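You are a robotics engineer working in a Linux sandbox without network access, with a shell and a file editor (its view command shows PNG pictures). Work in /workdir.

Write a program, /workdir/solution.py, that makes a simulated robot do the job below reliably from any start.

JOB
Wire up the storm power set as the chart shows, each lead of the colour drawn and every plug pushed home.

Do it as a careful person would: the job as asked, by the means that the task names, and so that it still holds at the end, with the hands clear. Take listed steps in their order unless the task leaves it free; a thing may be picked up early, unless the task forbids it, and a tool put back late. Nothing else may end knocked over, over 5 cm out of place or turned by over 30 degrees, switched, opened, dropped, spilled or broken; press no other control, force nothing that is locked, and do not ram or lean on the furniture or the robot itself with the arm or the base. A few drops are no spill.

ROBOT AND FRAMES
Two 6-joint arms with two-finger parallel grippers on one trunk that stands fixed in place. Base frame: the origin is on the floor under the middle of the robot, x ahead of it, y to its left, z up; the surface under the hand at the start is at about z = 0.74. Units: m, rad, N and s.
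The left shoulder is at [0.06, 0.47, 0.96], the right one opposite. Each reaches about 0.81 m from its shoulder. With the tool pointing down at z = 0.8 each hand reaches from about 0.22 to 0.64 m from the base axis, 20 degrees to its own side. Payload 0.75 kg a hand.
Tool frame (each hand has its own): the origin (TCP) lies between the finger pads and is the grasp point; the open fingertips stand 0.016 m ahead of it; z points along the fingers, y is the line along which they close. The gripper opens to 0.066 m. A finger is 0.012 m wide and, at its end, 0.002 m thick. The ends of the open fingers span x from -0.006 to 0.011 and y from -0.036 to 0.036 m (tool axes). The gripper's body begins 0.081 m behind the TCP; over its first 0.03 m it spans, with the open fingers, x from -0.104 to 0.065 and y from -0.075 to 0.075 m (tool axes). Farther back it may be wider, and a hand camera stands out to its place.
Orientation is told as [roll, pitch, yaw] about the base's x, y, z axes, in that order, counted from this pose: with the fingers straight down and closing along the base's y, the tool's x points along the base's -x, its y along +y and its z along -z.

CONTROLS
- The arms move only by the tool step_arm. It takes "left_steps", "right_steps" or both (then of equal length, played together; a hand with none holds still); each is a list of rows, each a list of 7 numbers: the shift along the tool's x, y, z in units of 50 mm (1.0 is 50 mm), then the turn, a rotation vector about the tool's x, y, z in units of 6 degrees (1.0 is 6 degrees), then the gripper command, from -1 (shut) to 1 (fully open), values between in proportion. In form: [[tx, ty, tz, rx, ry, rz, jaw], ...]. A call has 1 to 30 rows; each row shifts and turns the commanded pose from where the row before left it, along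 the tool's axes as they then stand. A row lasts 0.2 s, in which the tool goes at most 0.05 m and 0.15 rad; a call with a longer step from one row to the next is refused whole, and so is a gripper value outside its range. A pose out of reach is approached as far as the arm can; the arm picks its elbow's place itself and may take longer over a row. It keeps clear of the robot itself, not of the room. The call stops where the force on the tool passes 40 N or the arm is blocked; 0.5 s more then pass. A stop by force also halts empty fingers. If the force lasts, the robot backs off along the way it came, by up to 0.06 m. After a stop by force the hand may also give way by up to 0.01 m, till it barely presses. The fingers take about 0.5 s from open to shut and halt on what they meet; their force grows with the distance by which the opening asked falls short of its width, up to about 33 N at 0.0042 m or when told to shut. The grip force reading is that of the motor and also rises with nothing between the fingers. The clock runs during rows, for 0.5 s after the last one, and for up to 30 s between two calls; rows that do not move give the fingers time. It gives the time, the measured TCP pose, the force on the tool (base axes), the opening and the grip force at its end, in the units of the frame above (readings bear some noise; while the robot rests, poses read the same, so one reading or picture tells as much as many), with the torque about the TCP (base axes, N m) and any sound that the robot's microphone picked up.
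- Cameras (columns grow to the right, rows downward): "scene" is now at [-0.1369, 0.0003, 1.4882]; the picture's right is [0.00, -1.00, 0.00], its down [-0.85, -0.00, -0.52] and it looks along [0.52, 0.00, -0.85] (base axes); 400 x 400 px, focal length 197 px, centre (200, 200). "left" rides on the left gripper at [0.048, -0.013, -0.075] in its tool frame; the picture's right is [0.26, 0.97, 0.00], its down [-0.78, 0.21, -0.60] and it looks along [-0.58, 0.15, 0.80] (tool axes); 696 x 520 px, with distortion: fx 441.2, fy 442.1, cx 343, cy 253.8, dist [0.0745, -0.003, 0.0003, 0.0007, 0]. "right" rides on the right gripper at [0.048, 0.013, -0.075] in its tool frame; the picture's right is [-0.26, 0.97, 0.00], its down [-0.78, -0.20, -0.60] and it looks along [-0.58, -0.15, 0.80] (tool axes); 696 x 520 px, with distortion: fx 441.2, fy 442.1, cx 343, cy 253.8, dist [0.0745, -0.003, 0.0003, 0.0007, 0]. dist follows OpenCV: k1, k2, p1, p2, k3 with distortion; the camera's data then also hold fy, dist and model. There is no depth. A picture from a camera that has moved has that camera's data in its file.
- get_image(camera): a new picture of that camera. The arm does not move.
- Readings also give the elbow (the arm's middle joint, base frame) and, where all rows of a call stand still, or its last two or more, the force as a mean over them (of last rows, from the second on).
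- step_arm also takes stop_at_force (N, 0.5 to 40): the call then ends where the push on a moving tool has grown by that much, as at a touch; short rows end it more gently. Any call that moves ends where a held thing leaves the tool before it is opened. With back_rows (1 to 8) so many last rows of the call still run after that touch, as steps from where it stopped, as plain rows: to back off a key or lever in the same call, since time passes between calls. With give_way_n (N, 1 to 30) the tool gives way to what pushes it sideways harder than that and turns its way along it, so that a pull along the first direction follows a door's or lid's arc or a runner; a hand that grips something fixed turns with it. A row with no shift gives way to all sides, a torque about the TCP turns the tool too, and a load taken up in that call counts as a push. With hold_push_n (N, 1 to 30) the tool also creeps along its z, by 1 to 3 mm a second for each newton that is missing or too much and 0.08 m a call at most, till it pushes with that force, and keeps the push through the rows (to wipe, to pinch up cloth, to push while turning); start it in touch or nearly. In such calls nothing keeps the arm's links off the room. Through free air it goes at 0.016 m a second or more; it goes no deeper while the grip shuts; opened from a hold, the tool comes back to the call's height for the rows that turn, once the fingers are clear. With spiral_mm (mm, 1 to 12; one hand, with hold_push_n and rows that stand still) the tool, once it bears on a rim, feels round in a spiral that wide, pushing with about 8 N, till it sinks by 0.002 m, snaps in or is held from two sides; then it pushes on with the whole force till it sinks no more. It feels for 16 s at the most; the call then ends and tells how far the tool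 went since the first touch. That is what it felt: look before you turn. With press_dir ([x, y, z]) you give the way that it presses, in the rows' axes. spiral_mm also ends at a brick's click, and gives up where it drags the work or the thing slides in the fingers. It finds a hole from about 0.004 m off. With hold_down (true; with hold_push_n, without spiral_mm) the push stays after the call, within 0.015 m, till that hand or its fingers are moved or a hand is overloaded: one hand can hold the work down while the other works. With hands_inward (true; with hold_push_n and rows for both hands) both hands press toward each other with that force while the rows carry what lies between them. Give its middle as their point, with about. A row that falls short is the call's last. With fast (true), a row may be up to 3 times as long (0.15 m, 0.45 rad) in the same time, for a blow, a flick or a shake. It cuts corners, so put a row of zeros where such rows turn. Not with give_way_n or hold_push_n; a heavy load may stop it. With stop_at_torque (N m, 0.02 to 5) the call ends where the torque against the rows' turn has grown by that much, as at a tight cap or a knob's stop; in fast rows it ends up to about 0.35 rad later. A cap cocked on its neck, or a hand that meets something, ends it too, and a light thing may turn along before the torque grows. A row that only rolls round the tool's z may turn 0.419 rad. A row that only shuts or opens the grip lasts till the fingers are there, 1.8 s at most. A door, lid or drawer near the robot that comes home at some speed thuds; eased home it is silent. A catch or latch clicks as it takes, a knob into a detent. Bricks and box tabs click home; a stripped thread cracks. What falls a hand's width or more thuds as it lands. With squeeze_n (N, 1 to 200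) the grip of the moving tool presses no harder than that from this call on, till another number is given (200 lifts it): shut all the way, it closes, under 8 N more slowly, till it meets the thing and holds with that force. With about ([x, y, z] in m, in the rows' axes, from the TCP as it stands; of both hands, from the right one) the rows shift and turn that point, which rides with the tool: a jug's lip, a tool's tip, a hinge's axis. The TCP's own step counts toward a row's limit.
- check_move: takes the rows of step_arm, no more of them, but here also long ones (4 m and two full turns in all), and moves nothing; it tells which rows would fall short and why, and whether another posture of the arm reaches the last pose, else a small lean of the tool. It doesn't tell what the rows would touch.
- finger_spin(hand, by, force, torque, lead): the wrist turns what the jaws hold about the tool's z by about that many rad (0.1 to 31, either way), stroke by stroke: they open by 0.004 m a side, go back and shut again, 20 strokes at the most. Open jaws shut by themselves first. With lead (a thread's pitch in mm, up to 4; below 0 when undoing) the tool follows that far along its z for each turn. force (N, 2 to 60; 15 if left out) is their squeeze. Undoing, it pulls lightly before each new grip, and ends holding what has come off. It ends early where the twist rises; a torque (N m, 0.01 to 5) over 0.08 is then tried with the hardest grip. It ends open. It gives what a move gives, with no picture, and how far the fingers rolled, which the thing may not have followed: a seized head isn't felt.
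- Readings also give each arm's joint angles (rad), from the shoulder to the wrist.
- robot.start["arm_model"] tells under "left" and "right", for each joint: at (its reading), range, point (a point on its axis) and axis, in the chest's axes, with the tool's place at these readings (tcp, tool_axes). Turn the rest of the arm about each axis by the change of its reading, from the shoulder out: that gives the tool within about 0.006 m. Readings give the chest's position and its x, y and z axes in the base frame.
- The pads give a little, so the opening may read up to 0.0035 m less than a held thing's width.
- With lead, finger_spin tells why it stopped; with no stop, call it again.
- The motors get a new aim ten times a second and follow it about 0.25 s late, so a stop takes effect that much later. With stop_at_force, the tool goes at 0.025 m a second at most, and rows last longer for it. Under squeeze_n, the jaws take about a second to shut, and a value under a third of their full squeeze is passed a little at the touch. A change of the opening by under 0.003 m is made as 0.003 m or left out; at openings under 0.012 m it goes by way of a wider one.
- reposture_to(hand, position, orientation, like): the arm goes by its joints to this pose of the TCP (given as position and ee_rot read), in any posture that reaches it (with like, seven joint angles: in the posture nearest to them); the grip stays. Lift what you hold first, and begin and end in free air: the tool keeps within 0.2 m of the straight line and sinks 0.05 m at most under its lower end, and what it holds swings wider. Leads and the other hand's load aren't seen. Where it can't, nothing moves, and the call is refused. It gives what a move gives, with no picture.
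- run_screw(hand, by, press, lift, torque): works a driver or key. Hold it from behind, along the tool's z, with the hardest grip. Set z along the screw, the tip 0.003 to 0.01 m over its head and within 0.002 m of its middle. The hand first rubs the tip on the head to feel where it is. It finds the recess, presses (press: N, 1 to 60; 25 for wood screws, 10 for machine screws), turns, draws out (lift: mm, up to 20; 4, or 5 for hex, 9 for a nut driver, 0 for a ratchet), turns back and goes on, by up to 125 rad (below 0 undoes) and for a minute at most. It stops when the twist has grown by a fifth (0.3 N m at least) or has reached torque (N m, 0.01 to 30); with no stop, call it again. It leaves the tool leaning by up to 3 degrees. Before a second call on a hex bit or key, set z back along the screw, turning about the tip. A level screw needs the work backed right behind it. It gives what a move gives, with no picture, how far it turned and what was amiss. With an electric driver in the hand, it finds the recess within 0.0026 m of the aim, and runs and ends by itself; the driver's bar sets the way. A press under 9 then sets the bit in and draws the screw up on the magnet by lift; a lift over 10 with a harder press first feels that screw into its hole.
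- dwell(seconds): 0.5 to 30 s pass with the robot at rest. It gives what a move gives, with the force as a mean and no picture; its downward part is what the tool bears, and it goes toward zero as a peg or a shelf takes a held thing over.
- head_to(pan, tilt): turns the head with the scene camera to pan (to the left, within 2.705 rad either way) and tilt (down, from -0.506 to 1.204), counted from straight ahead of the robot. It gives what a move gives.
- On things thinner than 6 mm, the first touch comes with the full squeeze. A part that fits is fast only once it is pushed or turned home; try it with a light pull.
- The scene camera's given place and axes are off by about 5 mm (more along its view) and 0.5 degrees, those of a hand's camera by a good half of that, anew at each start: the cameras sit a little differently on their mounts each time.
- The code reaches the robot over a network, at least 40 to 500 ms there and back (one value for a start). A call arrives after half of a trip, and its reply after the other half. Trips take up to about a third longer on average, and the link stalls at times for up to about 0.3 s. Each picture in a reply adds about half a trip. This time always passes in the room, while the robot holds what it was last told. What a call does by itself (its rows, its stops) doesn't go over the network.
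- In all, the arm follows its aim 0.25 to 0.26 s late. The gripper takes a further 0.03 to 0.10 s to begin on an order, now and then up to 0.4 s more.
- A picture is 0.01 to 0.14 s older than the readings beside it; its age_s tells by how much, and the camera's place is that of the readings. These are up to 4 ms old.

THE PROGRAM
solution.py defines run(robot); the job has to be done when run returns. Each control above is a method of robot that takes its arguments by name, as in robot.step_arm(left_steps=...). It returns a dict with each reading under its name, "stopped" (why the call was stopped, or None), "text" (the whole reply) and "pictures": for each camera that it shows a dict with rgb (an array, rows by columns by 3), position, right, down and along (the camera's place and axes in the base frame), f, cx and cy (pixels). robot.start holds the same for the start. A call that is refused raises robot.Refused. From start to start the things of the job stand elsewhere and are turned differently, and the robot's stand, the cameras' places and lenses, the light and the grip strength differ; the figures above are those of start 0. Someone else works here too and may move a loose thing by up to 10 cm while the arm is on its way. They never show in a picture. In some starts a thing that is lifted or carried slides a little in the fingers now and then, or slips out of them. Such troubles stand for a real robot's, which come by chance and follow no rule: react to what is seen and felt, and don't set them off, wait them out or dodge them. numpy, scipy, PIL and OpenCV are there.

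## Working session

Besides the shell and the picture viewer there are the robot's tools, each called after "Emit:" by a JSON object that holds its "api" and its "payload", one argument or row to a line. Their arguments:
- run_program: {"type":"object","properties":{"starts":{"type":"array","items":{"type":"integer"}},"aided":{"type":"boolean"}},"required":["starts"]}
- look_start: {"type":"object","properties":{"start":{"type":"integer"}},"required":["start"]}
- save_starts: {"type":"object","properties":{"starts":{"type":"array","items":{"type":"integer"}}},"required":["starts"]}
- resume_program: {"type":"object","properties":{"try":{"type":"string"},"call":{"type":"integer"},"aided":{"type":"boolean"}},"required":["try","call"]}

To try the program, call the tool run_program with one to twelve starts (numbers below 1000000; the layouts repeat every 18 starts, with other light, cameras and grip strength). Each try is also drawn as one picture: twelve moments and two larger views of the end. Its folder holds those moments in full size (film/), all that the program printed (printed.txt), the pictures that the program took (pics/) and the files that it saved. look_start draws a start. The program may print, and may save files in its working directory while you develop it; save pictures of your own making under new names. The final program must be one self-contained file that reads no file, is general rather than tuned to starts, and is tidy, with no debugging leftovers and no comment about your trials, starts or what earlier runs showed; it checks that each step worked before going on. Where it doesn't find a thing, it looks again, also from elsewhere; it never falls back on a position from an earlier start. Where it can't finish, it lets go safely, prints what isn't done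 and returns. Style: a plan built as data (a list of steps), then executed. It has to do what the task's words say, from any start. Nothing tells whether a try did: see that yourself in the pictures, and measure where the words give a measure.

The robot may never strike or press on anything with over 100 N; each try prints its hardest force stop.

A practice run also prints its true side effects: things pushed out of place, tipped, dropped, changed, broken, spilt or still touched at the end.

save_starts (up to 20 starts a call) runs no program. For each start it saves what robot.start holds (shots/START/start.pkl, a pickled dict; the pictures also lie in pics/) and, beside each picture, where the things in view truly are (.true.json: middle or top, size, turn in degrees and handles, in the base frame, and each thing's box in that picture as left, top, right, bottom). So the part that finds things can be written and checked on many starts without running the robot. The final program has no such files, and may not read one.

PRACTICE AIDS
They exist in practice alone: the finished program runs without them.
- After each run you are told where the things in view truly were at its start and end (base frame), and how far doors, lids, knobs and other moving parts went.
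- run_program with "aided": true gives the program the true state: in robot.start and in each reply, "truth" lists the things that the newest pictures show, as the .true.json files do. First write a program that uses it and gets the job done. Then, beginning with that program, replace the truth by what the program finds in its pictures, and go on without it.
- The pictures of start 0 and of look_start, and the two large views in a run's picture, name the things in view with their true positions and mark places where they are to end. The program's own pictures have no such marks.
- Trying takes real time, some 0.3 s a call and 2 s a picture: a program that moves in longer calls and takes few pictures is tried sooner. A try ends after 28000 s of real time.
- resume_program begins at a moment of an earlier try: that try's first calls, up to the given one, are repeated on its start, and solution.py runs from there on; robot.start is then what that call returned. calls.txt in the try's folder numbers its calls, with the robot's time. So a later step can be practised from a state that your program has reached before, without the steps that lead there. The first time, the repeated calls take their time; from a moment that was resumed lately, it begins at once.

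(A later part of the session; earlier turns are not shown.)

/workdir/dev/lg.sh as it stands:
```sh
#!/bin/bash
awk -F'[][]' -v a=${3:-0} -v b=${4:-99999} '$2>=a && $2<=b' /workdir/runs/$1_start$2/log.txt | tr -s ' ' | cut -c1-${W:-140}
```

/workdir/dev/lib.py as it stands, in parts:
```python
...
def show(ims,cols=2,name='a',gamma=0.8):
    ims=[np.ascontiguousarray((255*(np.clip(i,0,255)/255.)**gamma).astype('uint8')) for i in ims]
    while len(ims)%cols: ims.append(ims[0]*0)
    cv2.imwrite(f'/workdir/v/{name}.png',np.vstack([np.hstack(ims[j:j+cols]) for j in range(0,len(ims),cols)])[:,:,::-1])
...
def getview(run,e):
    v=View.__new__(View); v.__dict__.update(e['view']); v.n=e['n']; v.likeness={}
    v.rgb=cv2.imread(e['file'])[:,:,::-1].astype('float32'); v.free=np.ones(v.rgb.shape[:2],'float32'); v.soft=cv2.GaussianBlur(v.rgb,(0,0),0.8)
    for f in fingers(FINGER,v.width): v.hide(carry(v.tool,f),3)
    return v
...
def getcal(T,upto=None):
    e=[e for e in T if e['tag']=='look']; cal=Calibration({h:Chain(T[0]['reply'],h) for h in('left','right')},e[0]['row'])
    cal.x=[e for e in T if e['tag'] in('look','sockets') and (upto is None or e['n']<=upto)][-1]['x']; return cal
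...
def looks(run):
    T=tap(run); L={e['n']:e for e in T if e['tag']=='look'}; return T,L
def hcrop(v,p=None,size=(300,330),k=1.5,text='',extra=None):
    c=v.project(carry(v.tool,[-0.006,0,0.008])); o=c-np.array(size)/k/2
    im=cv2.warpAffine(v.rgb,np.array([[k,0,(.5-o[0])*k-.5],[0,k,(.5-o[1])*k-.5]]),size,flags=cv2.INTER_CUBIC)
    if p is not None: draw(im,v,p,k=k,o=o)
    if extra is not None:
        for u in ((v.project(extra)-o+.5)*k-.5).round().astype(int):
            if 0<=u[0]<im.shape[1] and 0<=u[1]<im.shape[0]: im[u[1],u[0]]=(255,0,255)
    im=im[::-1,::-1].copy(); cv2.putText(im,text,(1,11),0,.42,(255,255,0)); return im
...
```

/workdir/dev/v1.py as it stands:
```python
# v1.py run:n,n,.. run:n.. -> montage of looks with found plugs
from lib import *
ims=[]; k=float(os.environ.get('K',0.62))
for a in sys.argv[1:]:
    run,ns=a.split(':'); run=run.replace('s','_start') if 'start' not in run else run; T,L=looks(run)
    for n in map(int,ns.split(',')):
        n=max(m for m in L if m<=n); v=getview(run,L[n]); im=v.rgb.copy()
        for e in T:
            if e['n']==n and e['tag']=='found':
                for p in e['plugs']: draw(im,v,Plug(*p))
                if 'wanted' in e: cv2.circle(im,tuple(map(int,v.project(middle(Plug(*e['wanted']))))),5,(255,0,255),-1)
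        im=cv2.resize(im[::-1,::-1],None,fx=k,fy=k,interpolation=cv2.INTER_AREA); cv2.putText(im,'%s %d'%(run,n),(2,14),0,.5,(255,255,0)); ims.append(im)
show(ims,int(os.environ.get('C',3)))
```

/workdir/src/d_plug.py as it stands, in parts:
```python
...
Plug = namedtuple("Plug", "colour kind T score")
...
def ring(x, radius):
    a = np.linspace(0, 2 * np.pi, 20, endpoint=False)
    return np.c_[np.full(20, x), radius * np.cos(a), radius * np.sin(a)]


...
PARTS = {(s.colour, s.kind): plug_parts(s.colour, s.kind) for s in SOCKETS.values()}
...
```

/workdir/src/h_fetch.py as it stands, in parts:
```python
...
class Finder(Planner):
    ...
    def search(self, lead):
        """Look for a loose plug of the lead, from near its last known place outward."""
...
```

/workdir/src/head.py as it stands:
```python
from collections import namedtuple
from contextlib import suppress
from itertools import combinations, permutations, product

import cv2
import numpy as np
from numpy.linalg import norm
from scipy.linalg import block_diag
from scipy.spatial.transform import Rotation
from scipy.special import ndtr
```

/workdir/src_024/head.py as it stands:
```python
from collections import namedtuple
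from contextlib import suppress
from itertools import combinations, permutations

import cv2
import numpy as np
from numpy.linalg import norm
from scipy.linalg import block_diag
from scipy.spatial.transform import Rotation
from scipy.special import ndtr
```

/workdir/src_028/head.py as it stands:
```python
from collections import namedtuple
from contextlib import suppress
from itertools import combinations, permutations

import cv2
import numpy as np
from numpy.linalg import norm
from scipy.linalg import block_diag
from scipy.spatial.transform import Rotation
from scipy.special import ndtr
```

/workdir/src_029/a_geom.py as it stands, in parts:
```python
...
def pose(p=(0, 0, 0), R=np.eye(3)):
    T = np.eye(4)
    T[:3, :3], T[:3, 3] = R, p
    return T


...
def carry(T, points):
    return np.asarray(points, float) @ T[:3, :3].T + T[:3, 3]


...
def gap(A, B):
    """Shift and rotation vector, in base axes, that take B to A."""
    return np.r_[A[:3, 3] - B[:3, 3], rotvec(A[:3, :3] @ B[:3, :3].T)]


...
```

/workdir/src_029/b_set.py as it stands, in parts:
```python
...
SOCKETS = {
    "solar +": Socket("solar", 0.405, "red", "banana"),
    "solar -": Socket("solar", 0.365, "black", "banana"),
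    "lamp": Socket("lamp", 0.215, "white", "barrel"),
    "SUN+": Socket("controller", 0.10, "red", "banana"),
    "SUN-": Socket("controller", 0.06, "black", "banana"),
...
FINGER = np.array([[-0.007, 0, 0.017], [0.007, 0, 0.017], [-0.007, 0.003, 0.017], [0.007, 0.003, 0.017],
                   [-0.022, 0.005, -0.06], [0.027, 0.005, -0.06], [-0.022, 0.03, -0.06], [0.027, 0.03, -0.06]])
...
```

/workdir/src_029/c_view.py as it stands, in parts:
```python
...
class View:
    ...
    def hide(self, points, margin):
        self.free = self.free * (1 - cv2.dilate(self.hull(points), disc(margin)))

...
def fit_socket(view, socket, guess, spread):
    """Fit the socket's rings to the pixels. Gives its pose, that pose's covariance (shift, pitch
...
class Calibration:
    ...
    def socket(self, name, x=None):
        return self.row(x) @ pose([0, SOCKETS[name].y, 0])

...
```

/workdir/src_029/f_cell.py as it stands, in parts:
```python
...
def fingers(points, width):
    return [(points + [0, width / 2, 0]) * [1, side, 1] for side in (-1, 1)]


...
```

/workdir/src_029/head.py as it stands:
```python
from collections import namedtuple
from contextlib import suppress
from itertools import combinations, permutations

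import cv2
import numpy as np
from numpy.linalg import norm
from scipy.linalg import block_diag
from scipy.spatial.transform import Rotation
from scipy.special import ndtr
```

```bash
cd /workdir; dev/lg.sh 030 130 385 480; 
```

```text
[386] near right [0.35 0. 0. ] banana 0.71 moved 20 turn 0.11 [-179.75 -216.05 -37.07] 77.0
[388] near right [0.35 0. 0. ] banana 0.67 moved 8 turn 0.02 [-179.88 -221.79 -31.95] 78.0
[388] landings [(-24, 292), (-16, 171), (-8, 75), (0, 51), (8, 69), (16, 118), (24, 203)]
[388] crowded True 0.0 67.0 66.0
[394] lower [1.34 0.51 1.28] [-3. -3.3 4.6]
[394] down [1.34 0.51 1.28 0.28 2.79 0.36] [-3. -3.3 4.6]
[395] gentle 12.5 8.6
[396] width 12.0 ['banana'] 22.4
[396] draw back
[399] held 0.81 [3.77 1.03 0.46] [-0.6 -2.51 -0.1 ] w 12.0
[399] for battery - cost 0.00 roll 0.00
[401] at -42.0 [-43.69 -0.17 0.53] [-4.2 -0.4 1.9]
[403] held 0.76 [-0.47 0.3 -0.13] [-1.08 -0.79 0.25] w 12.0
[403] socket -0.06 [-1.86 -2.08 3.34] [2.33 0.37 1.13]
[403] at -29.0 [-29.86 -0.31 0.16] [-4.8 0.3 1.9]
[405] held 0.75 [ 0.48 0.01 -0.59] [-0.64 -0.03 0.18] w 12.0
[405] socket -0.08 [-0.92 -0.75 1.96] [2.4 0.35 1.35]
[405] at -17.0 [-16.37 -0.51 -0.38] [-4.2 0.8 1.1]
[406] at -10.0 [-9.87 -0.48 -0.44] [-4.8 0.6 2. ]
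[407] at -4.0 [-4.12 0.82 0.35] [-5.2 -0.7 0.5]
[407] enter [-4.12 0.82 -0.15] [0. 0.]
[408] push 2 [-0.6 -0.24 -0.14] [ 0.2 0.16 -0.09] [-7.69 0.54 1.73] False
[409] push 2 [-0.56 -0.19 -0.4 ] [ 0.19 0.39 -0.06] [-9.91 0.46 2.61] False
[410] push 5 [-0.48 -0.18 -0.44] [ 0.19 0.45 -0.01] [-11.05 -0.15 4.11] False
[411] push 8 [-0.51 -0.13 -0.42] [ 0.19 0.57 -0.01] [-14.22 0.54 2.4 ] False
[411] MISSED battery -
[414] held 0.76 [ 0.34 -0.19 0.11] [-0.9 -0.07 0.24] w 12.0
[414] socket -0.05 [-3.53 -0.14 4.55] [2.28 0.32 1.29]
[414] at -17.0 [-16.92 -0.52 2.85] [-4.5 -0.5 1.9]
[415] at -10.0 [-9.97 0.07 1.66] [-5.5 0.2 1. ]
[416] at -4.0 [-3.96 -0.03 1.6 ] [-4.4 1.2 1.1]
[416] enter [-3.96 -0.03 -0.1 ] [0. 0.]
[417] push 2 [-0.33 0.05 -0.53] [ 0.3 0.37 -0.27] [-6.82 0.09 1.97] False
[418] push 2 [-0.28 -0.04 -0.69] [ 0.29 0.59 -0.28] [-9.64 0.03 2.29] False
[419] push 5 [-0.19 0.06 -0.79] [ 0.3 0.59 -0.28] [-10.43 -0.02 3.09] False
[420] push 8 [-0.13 0.04 -0.88] [ 0.35 0.71 -0.27] [-13.78 -0.05 3.65] False
[420] MISSED battery -
[423] held 0.73 [-0.04 0.37 0.04] [-1.04 -0.24 0.2 ] w 12.0
[423] socket -0.07 [-0.92 -2.14 2.1 ] [2.41 0.4 1.33]
[423] at -17.0 [-17.42 0.84 -1.47] [-4.9 0.2 1.9]
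[424] at -10.0 [-10.17 0.23 -1.24] [-4.3 0. 0.8]
[425] at -4.0 [-3.65 0.37 -0.75] [-4.8 0.7 1. ]
[425] enter [-3.65 0.37 -0.05] [ 0. -0.]
[426] push 2 [-0.2 0.5 -0.4] [ 0.33 0.13 -0.13] [-5.96 0.24 1.27] False
[427] push 2 [ 0.47 0.63 -0.91] [ 0.32 0.31 -0.14] [-7.41 0.42 0.5 ] False
[428] push 5 [ 0.74 0.64 -1.27] [ 0.38 0.36 -0.13] [-7.83 0.42 1.29] False
[429] push 8 [ 1.18 0.55 -1.7 ] [ 0.37 0.54 -0.03] [-10.93 0.26 -1.02] False
[429] MISSED battery -
[432] held 0.75 [-0.13 -0.39 -0.36] [-1.22 0.35 0.14] w 12.0
[432] socket -0.07 [-1.69 -0.76 2.71] [2.21 0.32 1.24]
[432] at -17.0 [-17.03 -1.27 -0.05] [-5.7 1.3 1.4]
[433] at -10.0 [-10.96 -1.28 -0.1 ] [-4.8 0.5 1. ]
[434] at -4.0 [-4.04 -1.09 1.1 ] [-5.4 0.2 1.2]
[434] enter [-4.04 0.21 0.6 ] [-0. 0.]
[435] push 2 [-0.45 0.06 0.05] [ 0.03 0.09 -0.08] [-7.89 0.47 2.17] False
[436] push 2 [-0.41 0.08 -1.4 ] [ 0.04 0.32 -0.15] [-10.03 0.2 2.63] False
[437] push 5 [-0.31 0.21 -1.54] [-0.01 0.39 -0.05] [-11.97 0.37 2.24] False
[438] push 8 [-0.25 0.26 -1.72] [-0. 0.49 -0.05] [-14.81 0.25 1.52] False
[438] MISSED battery -
[441] held 0.75 [-0.11 -0.16 0.09] [-1.11 -0.32 0.05] w 12.0
[441] socket -0.08 [-1.29 -0.15 2.25] [2.35 0.37 1.31]
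[441] at -17.0 [-17.16 1.71 0.63] [-4.2 -0.1 1.3]
[442] at -10.0 [-10.54 2.03 0.62] [-5.3 -0.2 1.5]
[443] at -4.0 [-3.9 1.14 0.01] [-5.1 0.1 0.9]
[443] enter [-3.9 -0.16 -0.49] [0. 0.]
[444] push 2 [-0.41 -0.48 -0.37] [-0.02 0.39 0.03] [-7.51 0.59 2.18] False
[445] push 2 [-0.43 -0.52 -0.55] [-0.03 0.5 0.02] [-9.98 0.5 2.73] False
[446] push 5 [-0.36 -0.35 -0.61] [0.01 0.57 0.14] [-12.69 0.42 3.17] False
[447] push 8 [-0.27 -0.34 -0.71] [0.01 0.57 0.14] [-17.07 -0.33 4.01] False
[447] MISSED battery -
[450] held 0.76 [-0.06 -0.12 0.24] [-0.87 0.37 -0.24] w 12.0
[450] socket -0.07 [-2.74 0.23 3.62] [2.17 0.33 1.23]
[450] at -17.0 [-16.97 -0.1 1.61] [-4.3 0.8 0.4]
[451] at -10.0 [-10.79 0.3 0.52] [-4.9 0.5 2.3]
[452] at -4.0 [-3.76 -0.54 0.44] [-5.5 0.4 0.8]
[452] enter [-3.76 -0.54 -0.06] [0. 0.]
[453] push 2 [-0.43 -0.74 -1.62] [-0.05 0.34 -0.34] [-7.55 -0.27 1.1 ] False
[454] push 2 [ 0.24 -0.7 -2.24] [-0.06 0.52 -0.35] [-8.48 0.83 0.34] False
[455] push 5 [ 0.4 -0.57 -2.42] [-0.06 0.63 -0.25] [-9.74 0.6 0.33] False
[456] push 8 [ 0.98 -0.42 -2.93] [-0.05 0.64 -0.19] [-11.27 0.35 -0.06] False
[456] MISSED battery -
[457] TROUBLE the plug doesn't go into battery -
[458] lay down [-110. -400. -33.5] -28.0 (0.35, 0, 0.0)
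[463] lower [ 0.35 -0.25 -0.35] [-4. 0. 3.1]
[465] choose [('0.80 0.0', 'banana', array([-110., -400.]), 'battery -'), ('0.95 0.0', 'banana', array([-243., -222.]), 'BAT-')]
[465] ===== battery -
[467] near right [0.35 0. 0. ] banana 0.86 moved 17 turn 0.15 [ -93.64 -402.81 -34.84] -37.0
[469] near right [0.35 0. 0. ] banana 0.85 moved 1 turn 0.00 [ -93.99 -403.15 -34.61] -37.0
[469] crowded False 0 0.0 0.0
[474] lower [-0.52 0.42 -0.27] [-3. -0.1 3. ]
[474] down [-0.52 0.42 -0.27 2.45 5.62 1.22] [-3. -0.1 3. ]
[475] gentle 12.5 8.9
[476] width 12.0 ['banana'] 25.4
[478] held 0.76 [-2.68 0.38 -5.66] [-0.51 11.05 -0.84] w 12.0
[478] for battery - cost 0.53 roll -0.30
[480] at -42.0 [-41.6 2.87 1.67] [-3.7 -0.5 3.1]
```

```bash
cd /workdir; dev/lg.sh 030 130 480 496; cd dev; rm -f ../v/a.png; K=1 C=2 python3 v1.py 030s130:403,405,414,482; cd ..; grep -h 'socket' runs/030_*/log.txt runs/029_*/log.txt | awk '{print $3}' | sort -n | head -40 | tr '\n' ' '
```

```text
[480] at -42.0 [-41.6 2.87 1.67] [-3.7 -0.5 3.1]
[482] held 0.75 [ 1.63 -0.53 -0.01] [-0.57 -0.16 -1.25] w 12.0
[482] socket 0.97 [-0.19 0.82 -2.88] [0.32 0.07 0.09]
[482] at -29.0 [-26.37 -2.99 4.25] [-4.9 -0.2 2.2]
[484] held 0.72 [ 0.24 0.26 -0.29] [-0.19 -0.34 -1.25] w 12.0
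[484] socket 0.94 [-1.4 0.45 0.19] [0.14 0.03 0.04]
[484] at -17.0 [-15.22 -0.59 -0.46] [-3.9 -1.6 2.1]
[485] at -10.0 [-9.91 0.55 0.63] [-4.4 -0.1 2. ]
[486] at -4.0 [-3.52 -0.05 -0.38] [-4.4 -0.2 2.2]
[486] enter [-3.52 0.21 -0.86] [0. 0.]
[487] push 2 [1.31 0.43 0.72] [ 0.06 -0.08 0.1 ] [-4.22 -0.48 2.51] False
[488] push 2 [3.19 1. 0.15] [ 0.25 0.01 -0.07] [-5.48 -1.05 1.69] False
[489] push 2 [ 7. -0.58 -1.23] [ 0.1 0.2 -0.21] [-7.19 -1.44 1.93] False
[490] push 2 [ 9.93 -0.67 -1.22] [ 0.08 0.22 -0.28] [-8.89 -1.72 2.88] False
[491] push 10 [12.98 -0.31 -0.45] [-0.14 -0.13 0.07] [-12.54 -0.26 2.23] False
[492] push 15 [13.35 -0.07 -0.56] [0.12 0.24 0.06] [-20.28 -1.09 3.87] False
[493] push 19 [15.07 -0.3 -0.62] [ 0.01 -0.11 -0.14] [-21.95 -0.14 3.68] False
[494] push 23 [18.78 -0.41 -0.36] [ 0.24 -0.25 0.01] [-18.14 -1.15 -1.44] True
-0.08 -0.08 -0.07 -0.07 -0.07 -0.06 -0.05 -0.03 the 0.12 0.14 0.20 0.20 0.23 0.29 0.37 0.38 0.43 0.45 0.50 0.51 0.51 0.52 0.61 0.62 0.62 0.63 0.64 0.66 0.67 0.67 0.68 0.69 0.70 0.75 0.79 0.80 0.80 0.81 0.82 
```

View /workdir/v/a.png

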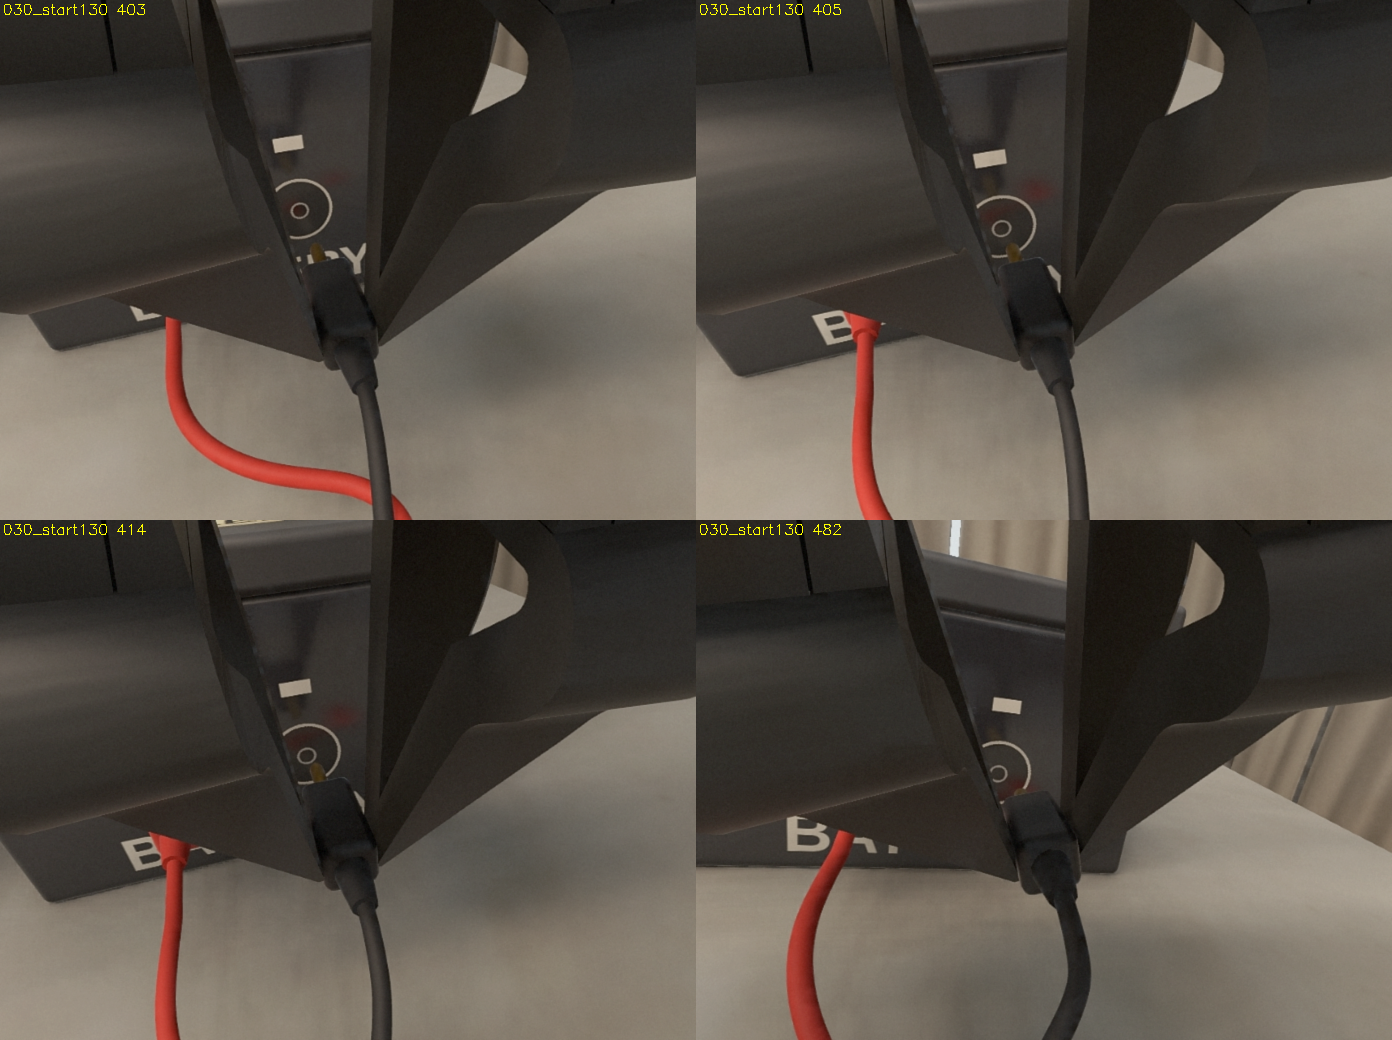

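```bash
cd /workdir/dev; cat > t78.py <<'E'
from lib import *
import re
ims=[]
for d in sorted(glob.glob('/workdir/runs/029_start*')+glob.glob('/workdir/runs/03*_start*')):
    run=os.path.basename(d); bad=[]; name=None
    for l in open(d+'/log.txt'):
        m=re.search(r'for (.*?) cost',l) or re.search(r'again (.*?) 0',l)
        if m: name=m[1]
        m=re.match(r'\[(\d+)\]\s+socket (\S+)',l)
        if m and float(m[2])<0.86: bad.append((int(m[1]),name,float(m[2])))
    if not bad: continue
    T,L=looks(run); H={e['n']:e for e in T if e['tag']=='held'}
    for n,name,s in bad:
        v=getview(run,L[n]); cal=getcal(T,n); held=Plug(*H[n]['held']); v.free[:]=1
        for finger in fingers(FINGER, v.width): v.hide(carry(v.tool, finger + [0, held.T[1, 3], 0]), 3)
        for part in PARTS[held[:2]]: v.hide(carry(v.tool @ held.T, part), 4)
        g=cal.socket(name); out=[]; t=time.time()
        for y,z in [(0,0),(0,-3),(0,3),(3,0),(-3,0),(3,3),(-3,-3),(3,-3),(-3,3),(0,-6),(0,6)]:
            fit=fit_socket(v,SOCKETS[name],g@pose([0,y*1e-3,z*1e-3]),[0.003]*3+[0.01]*2)
            if fit: out.append((fit[2],y,z,gap(fit[0],g)[:3]*1e3,fit[0]))
        if not out: continue
        b=max(out,key=lambda o:o[0])
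        print(run,n,name,s,'->%.2f'%b[0],b[1:4],' '.join('%.2f'%o[0] for o in out),'%.1fs'%(time.time()-t))
        ims.append(hcrop(v,None,(200,200),1.0,'%s %d %.2f'%(run[-3:],n,b[0]),carry(b[4],np.vstack([ring(0,0.011),ring(0,0.003)]))))
show(ims,8)
E
rm -f ../v/a.png; python3 t78.py
```

```text
029_start108 219 lamp 0.51 ->0.58 (-3, 3, array([-15.52,   0.17,   2.4 ])) 0.49 0.45 0.54 0.45 0.50 0.39 0.58 0.01 0.55 0.5s
029_start108 237 lamp 0.62 ->0.69 (-3, -3, array([-6.43,  1.67, -3.07])) 0.60 0.58 0.56 0.59 0.69 0.53 0.33 0.61 0.4s
029_start108 255 lamp 0.5 ->0.64 (-3, 3, array([-22.02,  -0.61,   2.53])) 0.50 0.39 0.54 0.35 0.48 0.42 0.64 0.19 0.56 0.5s
029_start108 273 lamp 0.69 ->0.66 (0, 6, array([-17.6 ,   1.54,   0.4 ])) 0.63 0.63 0.64 0.56 0.55 0.66 0.4s
029_start108 291 lamp 0.67 ->0.65 (0, 3, array([-23.68,  -0.08,   2.43])) 0.62 0.53 0.65 0.57 0.54 0.4s
029_start109 246 lamp 0.79 ->0.81 (3, 3, array([-2.09,  0.1 ,  0.69])) 0.81 0.81 0.81 0.81 0.81 0.81 0.77 0.81 0.81 0.25 0.75 1.3s
029_start109 248 lamp 0.84 ->0.84 (0, -3, array([-1.82, -0.08,  0.72])) 0.84 0.84 0.84 0.84 0.84 0.84 0.31 0.84 0.84 0.36 0.73 1.2s
029_start109 263 lamp 0.84 ->0.84 (3, 3, array([-0.71, -0.02,  0.46])) 0.84 0.84 0.84 0.84 0.84 0.84 0.84 0.84 0.84 0.23 0.75 1.3s
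029_start109 279 lamp 0.64 ->0.64 (0, 3, array([-0.33,  0.05,  0.12])) 0.64 0.60 0.64 0.64 0.64 0.64 0.27 0.20 0.64 0.28 0.60 1.3s
029_start109 519 lamp 0.43 ->0.39 (0, 6, array([-6.75,  0.98,  5.23])) 0.33 0.33 0.37 0.36 0.38 0.39 0.36 0.10 0.37 0.11 0.39 1.1s
029_start109 521 lamp 0.29 ->0.29 (0, -3, array([-19.22,  -1.52,   7.44])) 0.29 0.29 0.29 0.29 0.29 0.27 0.28 0.29 0.29 0.26 0.18 1.4s
029_start109 530 lamp 0.2 ->0.24 (0, 6, array([18.81,  2.75, -3.25])) 0.21 0.22 0.22 0.21 0.20 0.22 -0.02 -0.02 0.20 0.00 0.24 1.0s
029_start109 540 lamp 0.23 ->0.45 (-3, -3, array([ 5.61, -1.85, -9.22])) 0.23 0.39 0.23 0.41 0.23 0.36 0.45 0.30 0.23 0.21 0.24 1.4s
029_start109 560 lamp 0.7 ->0.73 (0, 6, array([-0.4 , -0.34,  0.42])) 0.72 0.72 0.72 0.72 0.72 0.72 0.72 0.72 0.72 0.42 0.73 1.3s
029_start110 386 FAN 0.81 ->0.80 (3, 0, array([-0.22,  0.01,  0.33])) 0.80 0.80 0.80 0.80 0.80 0.80 0.80 0.80 0.80 0.08 0.80 1.6s
029_start112 360 FAN 0.82 ->0.82 (0, -6, array([-0.99,  0.45,  1.1 ])) 0.82 0.82 0.82 0.82 0.82 0.82 0.82 0.82 0.50 0.82 0.82 1.0s
029_start114 221 lamp 0.14 ->0.36 (-3, 3, array([ 1.17, -1.56, 12.04])) 0.06 0.16 0.12 0.36 0.3s
029_start114 383 BAT- 0.85 ->0.85 (-3, 3, array([-0.51,  0.56,  0.77])) 0.85 0.85 0.85 0.85 0.85 0.85 0.85 0.53 0.85 -0.01 0.85 1.7s
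029_start116 274 FAN 0.85 ->0.85 (-3, 3, array([-1.41,  0.41,  0.54])) 0.85 0.85 0.85 0.85 0.85 0.85 0.85 0.85 0.85 0.12 0.14 1.7s
029_start116 328 solar + 0.63 ->0.66 (3, 0, array([-0.61,  0.45, -0.85])) 0.66 0.56 0.66 0.66 0.56 0.64 0.41 0.50 0.57 0.27 0.57 1.2s
029_start116 346 solar + 0.8 ->0.82 (3, -3, array([-0.45,  0.14, -1.04])) 0.82 0.82 0.82 0.82 0.82 0.82 0.81 0.82 0.82 0.66 0.49 1.5s
029_start116 363 solar + 0.68 ->0.74 (0, -3, array([-0.71,  0.12, -0.88])) 0.74 0.74 0.74 0.74 0.74 0.74 0.61 0.74 0.74 0.61 0.49 1.4s
029_start116 372 solar + 0.8 ->0.83 (-3, 3, array([-0.44,  0.26, -1.07])) 0.83 0.83 0.83 0.83 0.83 0.83 0.83 0.83 0.83 0.81 0.49 1.5s
029_start116 389 solar + 0.66 ->0.67 (3, 3, array([-1.35,  0.42, -0.42])) 0.67 0.57 0.67 0.67 0.67 0.67 0.56 0.57 0.67 0.57 0.51 1.2s
029_start116 406 solar + 0.61 ->0.65 (3, 3, array([-0.52,  0.59, -0.89])) 0.65 0.65 0.65 0.65 0.65 0.65 0.54 0.65 0.65 0.29 0.52 1.3s
029_start116 415 solar + 0.62 ->0.67 (-3, 3, array([-0.68,  0.27, -0.95])) 0.67 0.67 0.67 0.67 0.67 0.67 0.62 0.67 0.67 0.59 0.49 1.4s
029_start117 231 LAMP 0.45 ->0.37 (0, -6, array([-11.49,   2.65,  -1.  ])) -0.02 0.36 0.18 0.23 -0.02 0.11 -0.04 0.36 0.27 0.37 -0.03 0.9s
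029_start117 248 LAMP 0.52 ->0.65 (0, -6, array([-1.21,  3.32,  0.46])) 0.44 0.59 0.32 0.48 0.42 0.32 0.52 0.64 0.30 0.65 0.29 1.3s
029_start117 265 LAMP -0.03 ->0.86 (3, 3, array([-67.4 ,  -3.04,   2.12])) -0.03 0.83 0.45 0.66 0.25 0.86 0.11 0.62 0.04 0.63 0.58 1.3s
029_start117 282 LAMP 0.37 ->0.81 (3, 0, array([ 0.12,  5.85, -9.22])) 0.42 0.72 0.32 0.81 0.18 0.45 0.60 0.75 0.7s
029_start117 291 LAMP 0.2 ->0.67 (-3, -3, array([-10.07, -14.08, -22.72])) 0.40 0.41 0.13 0.45 0.45 0.29 0.67 0.46 0.00 0.64 0.31 0.8s
029_start117 299 LAMP 0.51 ->0.83 (0, -6, array([-24.53,   3.64,  -5.96])) 0.58 0.67 0.35 0.59 0.06 0.75 0.60 0.80 0.63 0.83 0.08 1.1s
029_start119 361 BAT+ 0.84 ->0.83 (3, 3, array([-3.07,  0.03,  2.02])) 0.83 0.83 0.83 0.83 0.83 0.83 0.83 0.83 0.83 0.11 0.12 1.6s
029_start119 370 BAT+ 0.82 ->0.82 (-3, 3, array([-3.37,  0.49,  2.24])) 0.81 0.81 0.81 0.81 0.81 0.81 0.81 0.81 0.82 0.11 0.22 1.7s
030_start120 246 lamp 0.12 ->0.16 (3, -3, array([15.13,  6.17,  0.54])) 0.11 0.02 0.12 0.12 0.04 0.11 -0.02 0.16 0.11 -0.02 0.14 0.7s
030_start120 248 lamp 0.38 ->0.40 (0, -6, array([ 6.9 ,  1.44, -2.95])) 0.38 0.38 0.38 0.38 0.38 0.39 0.39 0.38 0.38 0.40 0.38 1.1s
030_start124 320 lamp 0.67 ->0.88 (0, -6, array([ -5.37,   4.41, -14.08])) 0.11 0.33 0.04 -0.03 0.12 0.06 0.86 0.56 0.08 0.88 0.12 0.7s
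030_start124 337 lamp 0.75 ->0.84 (0, 3, array([-4.18, 10.51, -0.87])) 0.84 0.77 0.29 0.34 0.78 0.40 0.26 0.5s
030_start130 403 battery - -0.06 ->0.95 (3, -3, array([-2.43,  0.64, -2.62])) -0.06 0.95 -0.06 -0.07 -0.06 -0.06 0.95 0.95 -0.06 0.95 -0.04 1.6s
030_start130 405 battery - -0.08 ->0.94 (0, -6, array([-2.46,  0.66, -2.58])) -0.08 0.94 -0.08 -0.10 -0.07 -0.09 0.94 0.94 -0.08 0.94 -0.03 1.6s
030_start130 414 battery - -0.05 ->0.96 (0, -6, array([-2.21,  0.47, -2.58])) -0.05 0.96 -0.05 -0.06 -0.06 -0.06 0.96 0.96 -0.05 0.96 -0.03 1.5s
030_start130 423 battery - -0.07 ->0.94 (0, -6, array([-2.29,  0.62, -2.43])) -0.07 0.94 -0.08 -0.09 -0.07 -0.09 0.94 0.94 -0.07 0.94 -0.03 1.6s
030_start130 432 battery - -0.07 ->0.95 (-3, -3, array([-1.95,  0.41, -2.9 ])) -0.07 0.95 -0.08 -0.08 -0.06 -0.08 0.95 0.95 -0.07 0.95 -0.03 1.5s
030_start130 441 battery - -0.08 ->0.94 (0, -6, array([-2.34,  0.43, -2.68])) -0.08 0.94 -0.08 -0.08 -0.08 -0.08 0.94 0.94 -0.07 0.94 -0.04 1.5s
030_start130 450 battery - -0.07 ->0.94 (-3, -3, array([-2.31,  0.47, -2.62])) -0.07 0.94 -0.07 -0.07 -0.06 -0.07 0.94 0.94 -0.07 0.94 -0.03 1.6s
```

View /workdir/v/a.png

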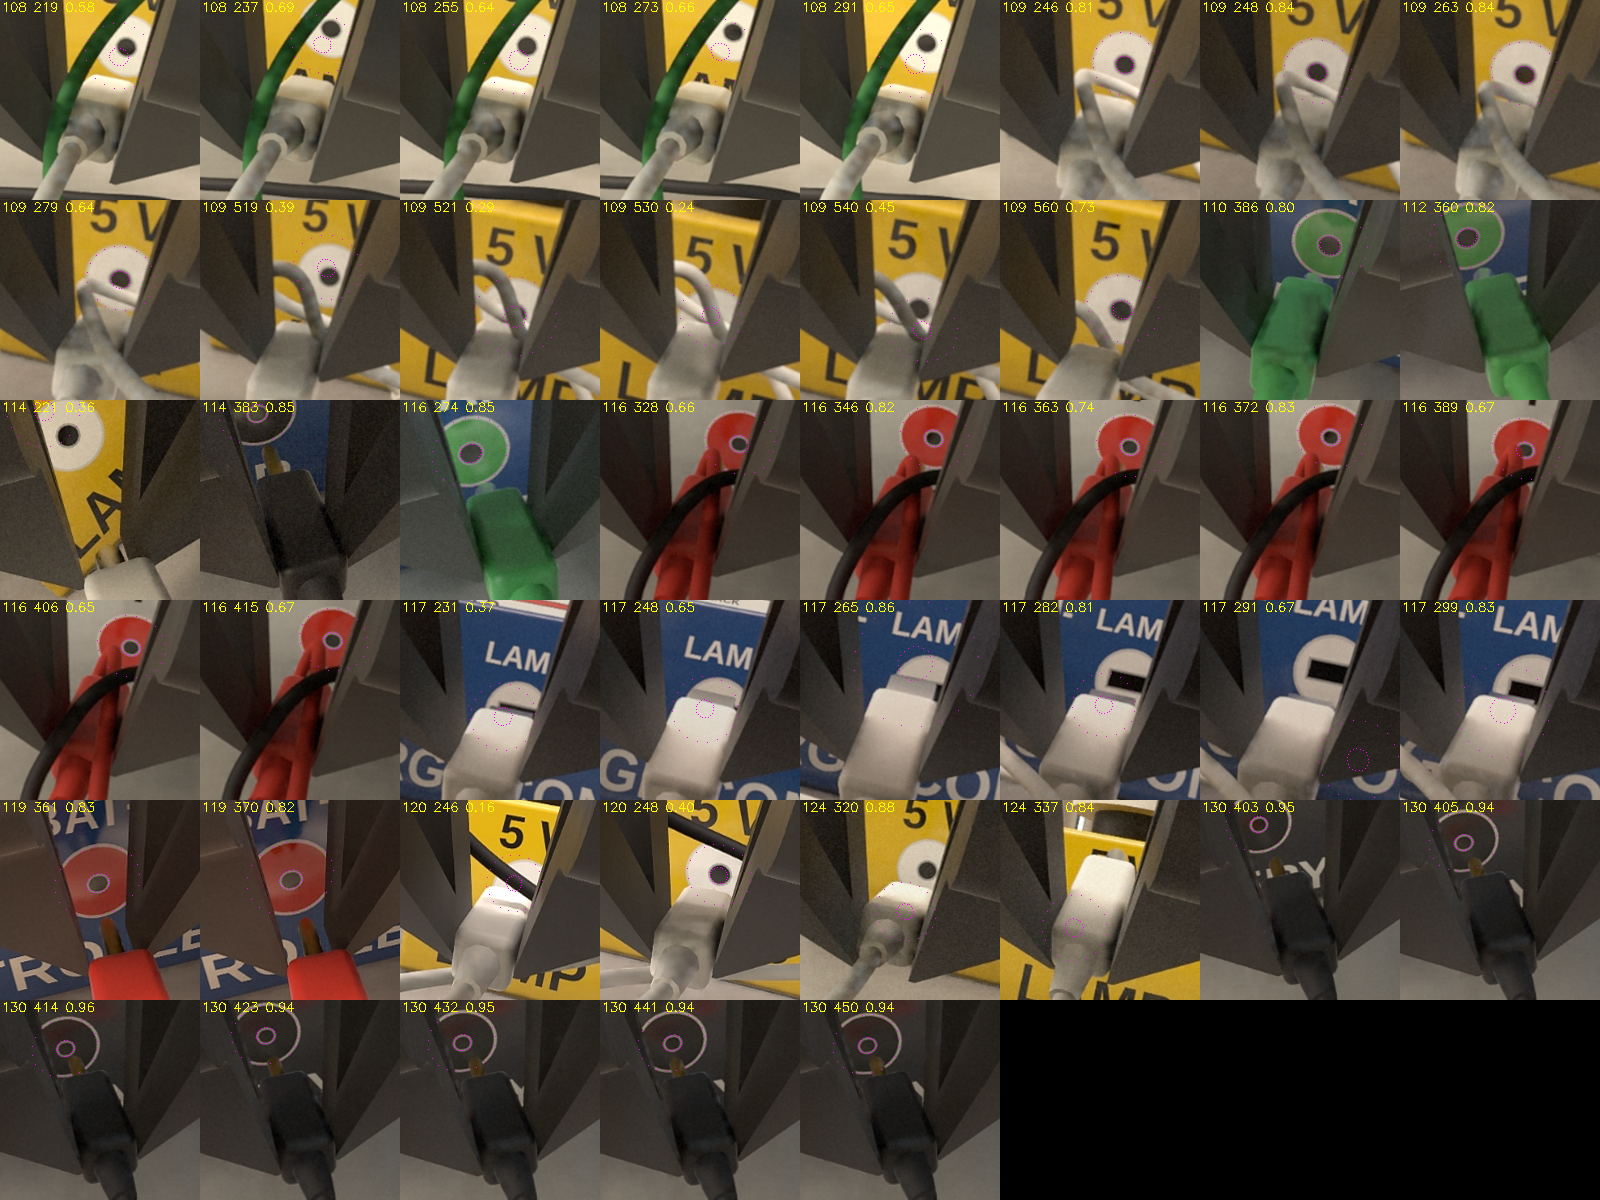

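```bash
cd /workdir; dev/lg.sh 030 126 436 500; cd dev; rm -f ../v/a.png; K=1 C=2 python3 v1.py 030s126:442,445,448,462,468,478
```

```text
[437] in fan
[437] choose [('0.80 0.4', 'barrel', array([-110., 120.]), 'FAN')]
[437] ===== FAN
[440] TROUBLE the green plug isn't where it was
[443] search ('FAN', 'fan') 0 0 []
[446] search ('FAN', 'fan') 0 0.15 ['0.69']
[446] choose [('0.69 2.9', 'barrel', array([-33., 97.]), 'FAN')]
[446] ===== FAN
[446] direct 2.91 relay inf
[448] near left [ 0.43 -0.3 -0.3 ] barrel 0.72 moved 6 turn 0.05 [-36.29 96.17 -29.61] 62.0
[448] direct 2.72 relay 4.03
[450] near left [ 0.35 -0.3 -0.3 ] barrel 0.70 moved 1 turn 0.01 [-35.95 96.12 -30.5 ] 63.0
[450] landings [(-24, 289), (0, 70)]
[450] crowded True 0.0 81.0 108.0
[456] lower [-0.85 -2.75 3.92] [-10.3 6.8 7.3]
[456] down [-0.85 -2.75 3.92 -2.71 -4.04 -1.78] [-10.3 6.8 7.3]
[457] gentle 10.9 1.2
[458] width 4.4 [] 1.8
[459] TROUBLE the fingers didn't close on the green plug alone
[464] search ('FAN', 'fan') 0 0 []
[467] search ('FAN', 'fan') 0 0.15 ['0.61']
[470] search ('FAN', 'fan') 0 -0.15 ['0.61']
[473] search ('FAN', 'fan') 0 0.3 ['0.61']
[476] search ('FAN', 'fan') 0 -0.3 ['0.61']
[478] search ('FAN', 'fan') 0.7 0 ['0.61']
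[478] choose [('0.61 4.0', 'barrel', array([-11., 69.]), 'FAN')]
[478] ===== FAN
[478] direct inf relay inf
[478] TROUBLE the green plug lies out of reach
[480] search ('FAN', 'fan') 0 0 ['0.54']
[483] search ('FAN', 'fan') 0 0.15 ['0.55']
[486] search ('FAN', 'fan') 0 -0.15 ['0.55']
[489] search ('FAN', 'fan') 0 0.3 ['0.55']
[492] search ('FAN', 'fan') 0 -0.3 ['0.55']
[494] search ('FAN', 'fan') 0.7 0 ['0.55']
[494] choose [('0.62 4.0', 'barrel', array([-11., 69.]), 'FAN')]
[494] ===== FAN
[494] direct inf relay inf
[494] TROUBLE the green plug lies out of reach
[496] search ('FAN', 'fan') 0 0 ['0.48']
[499] search ('FAN', 'fan') 0 0.15 ['0.48']
```

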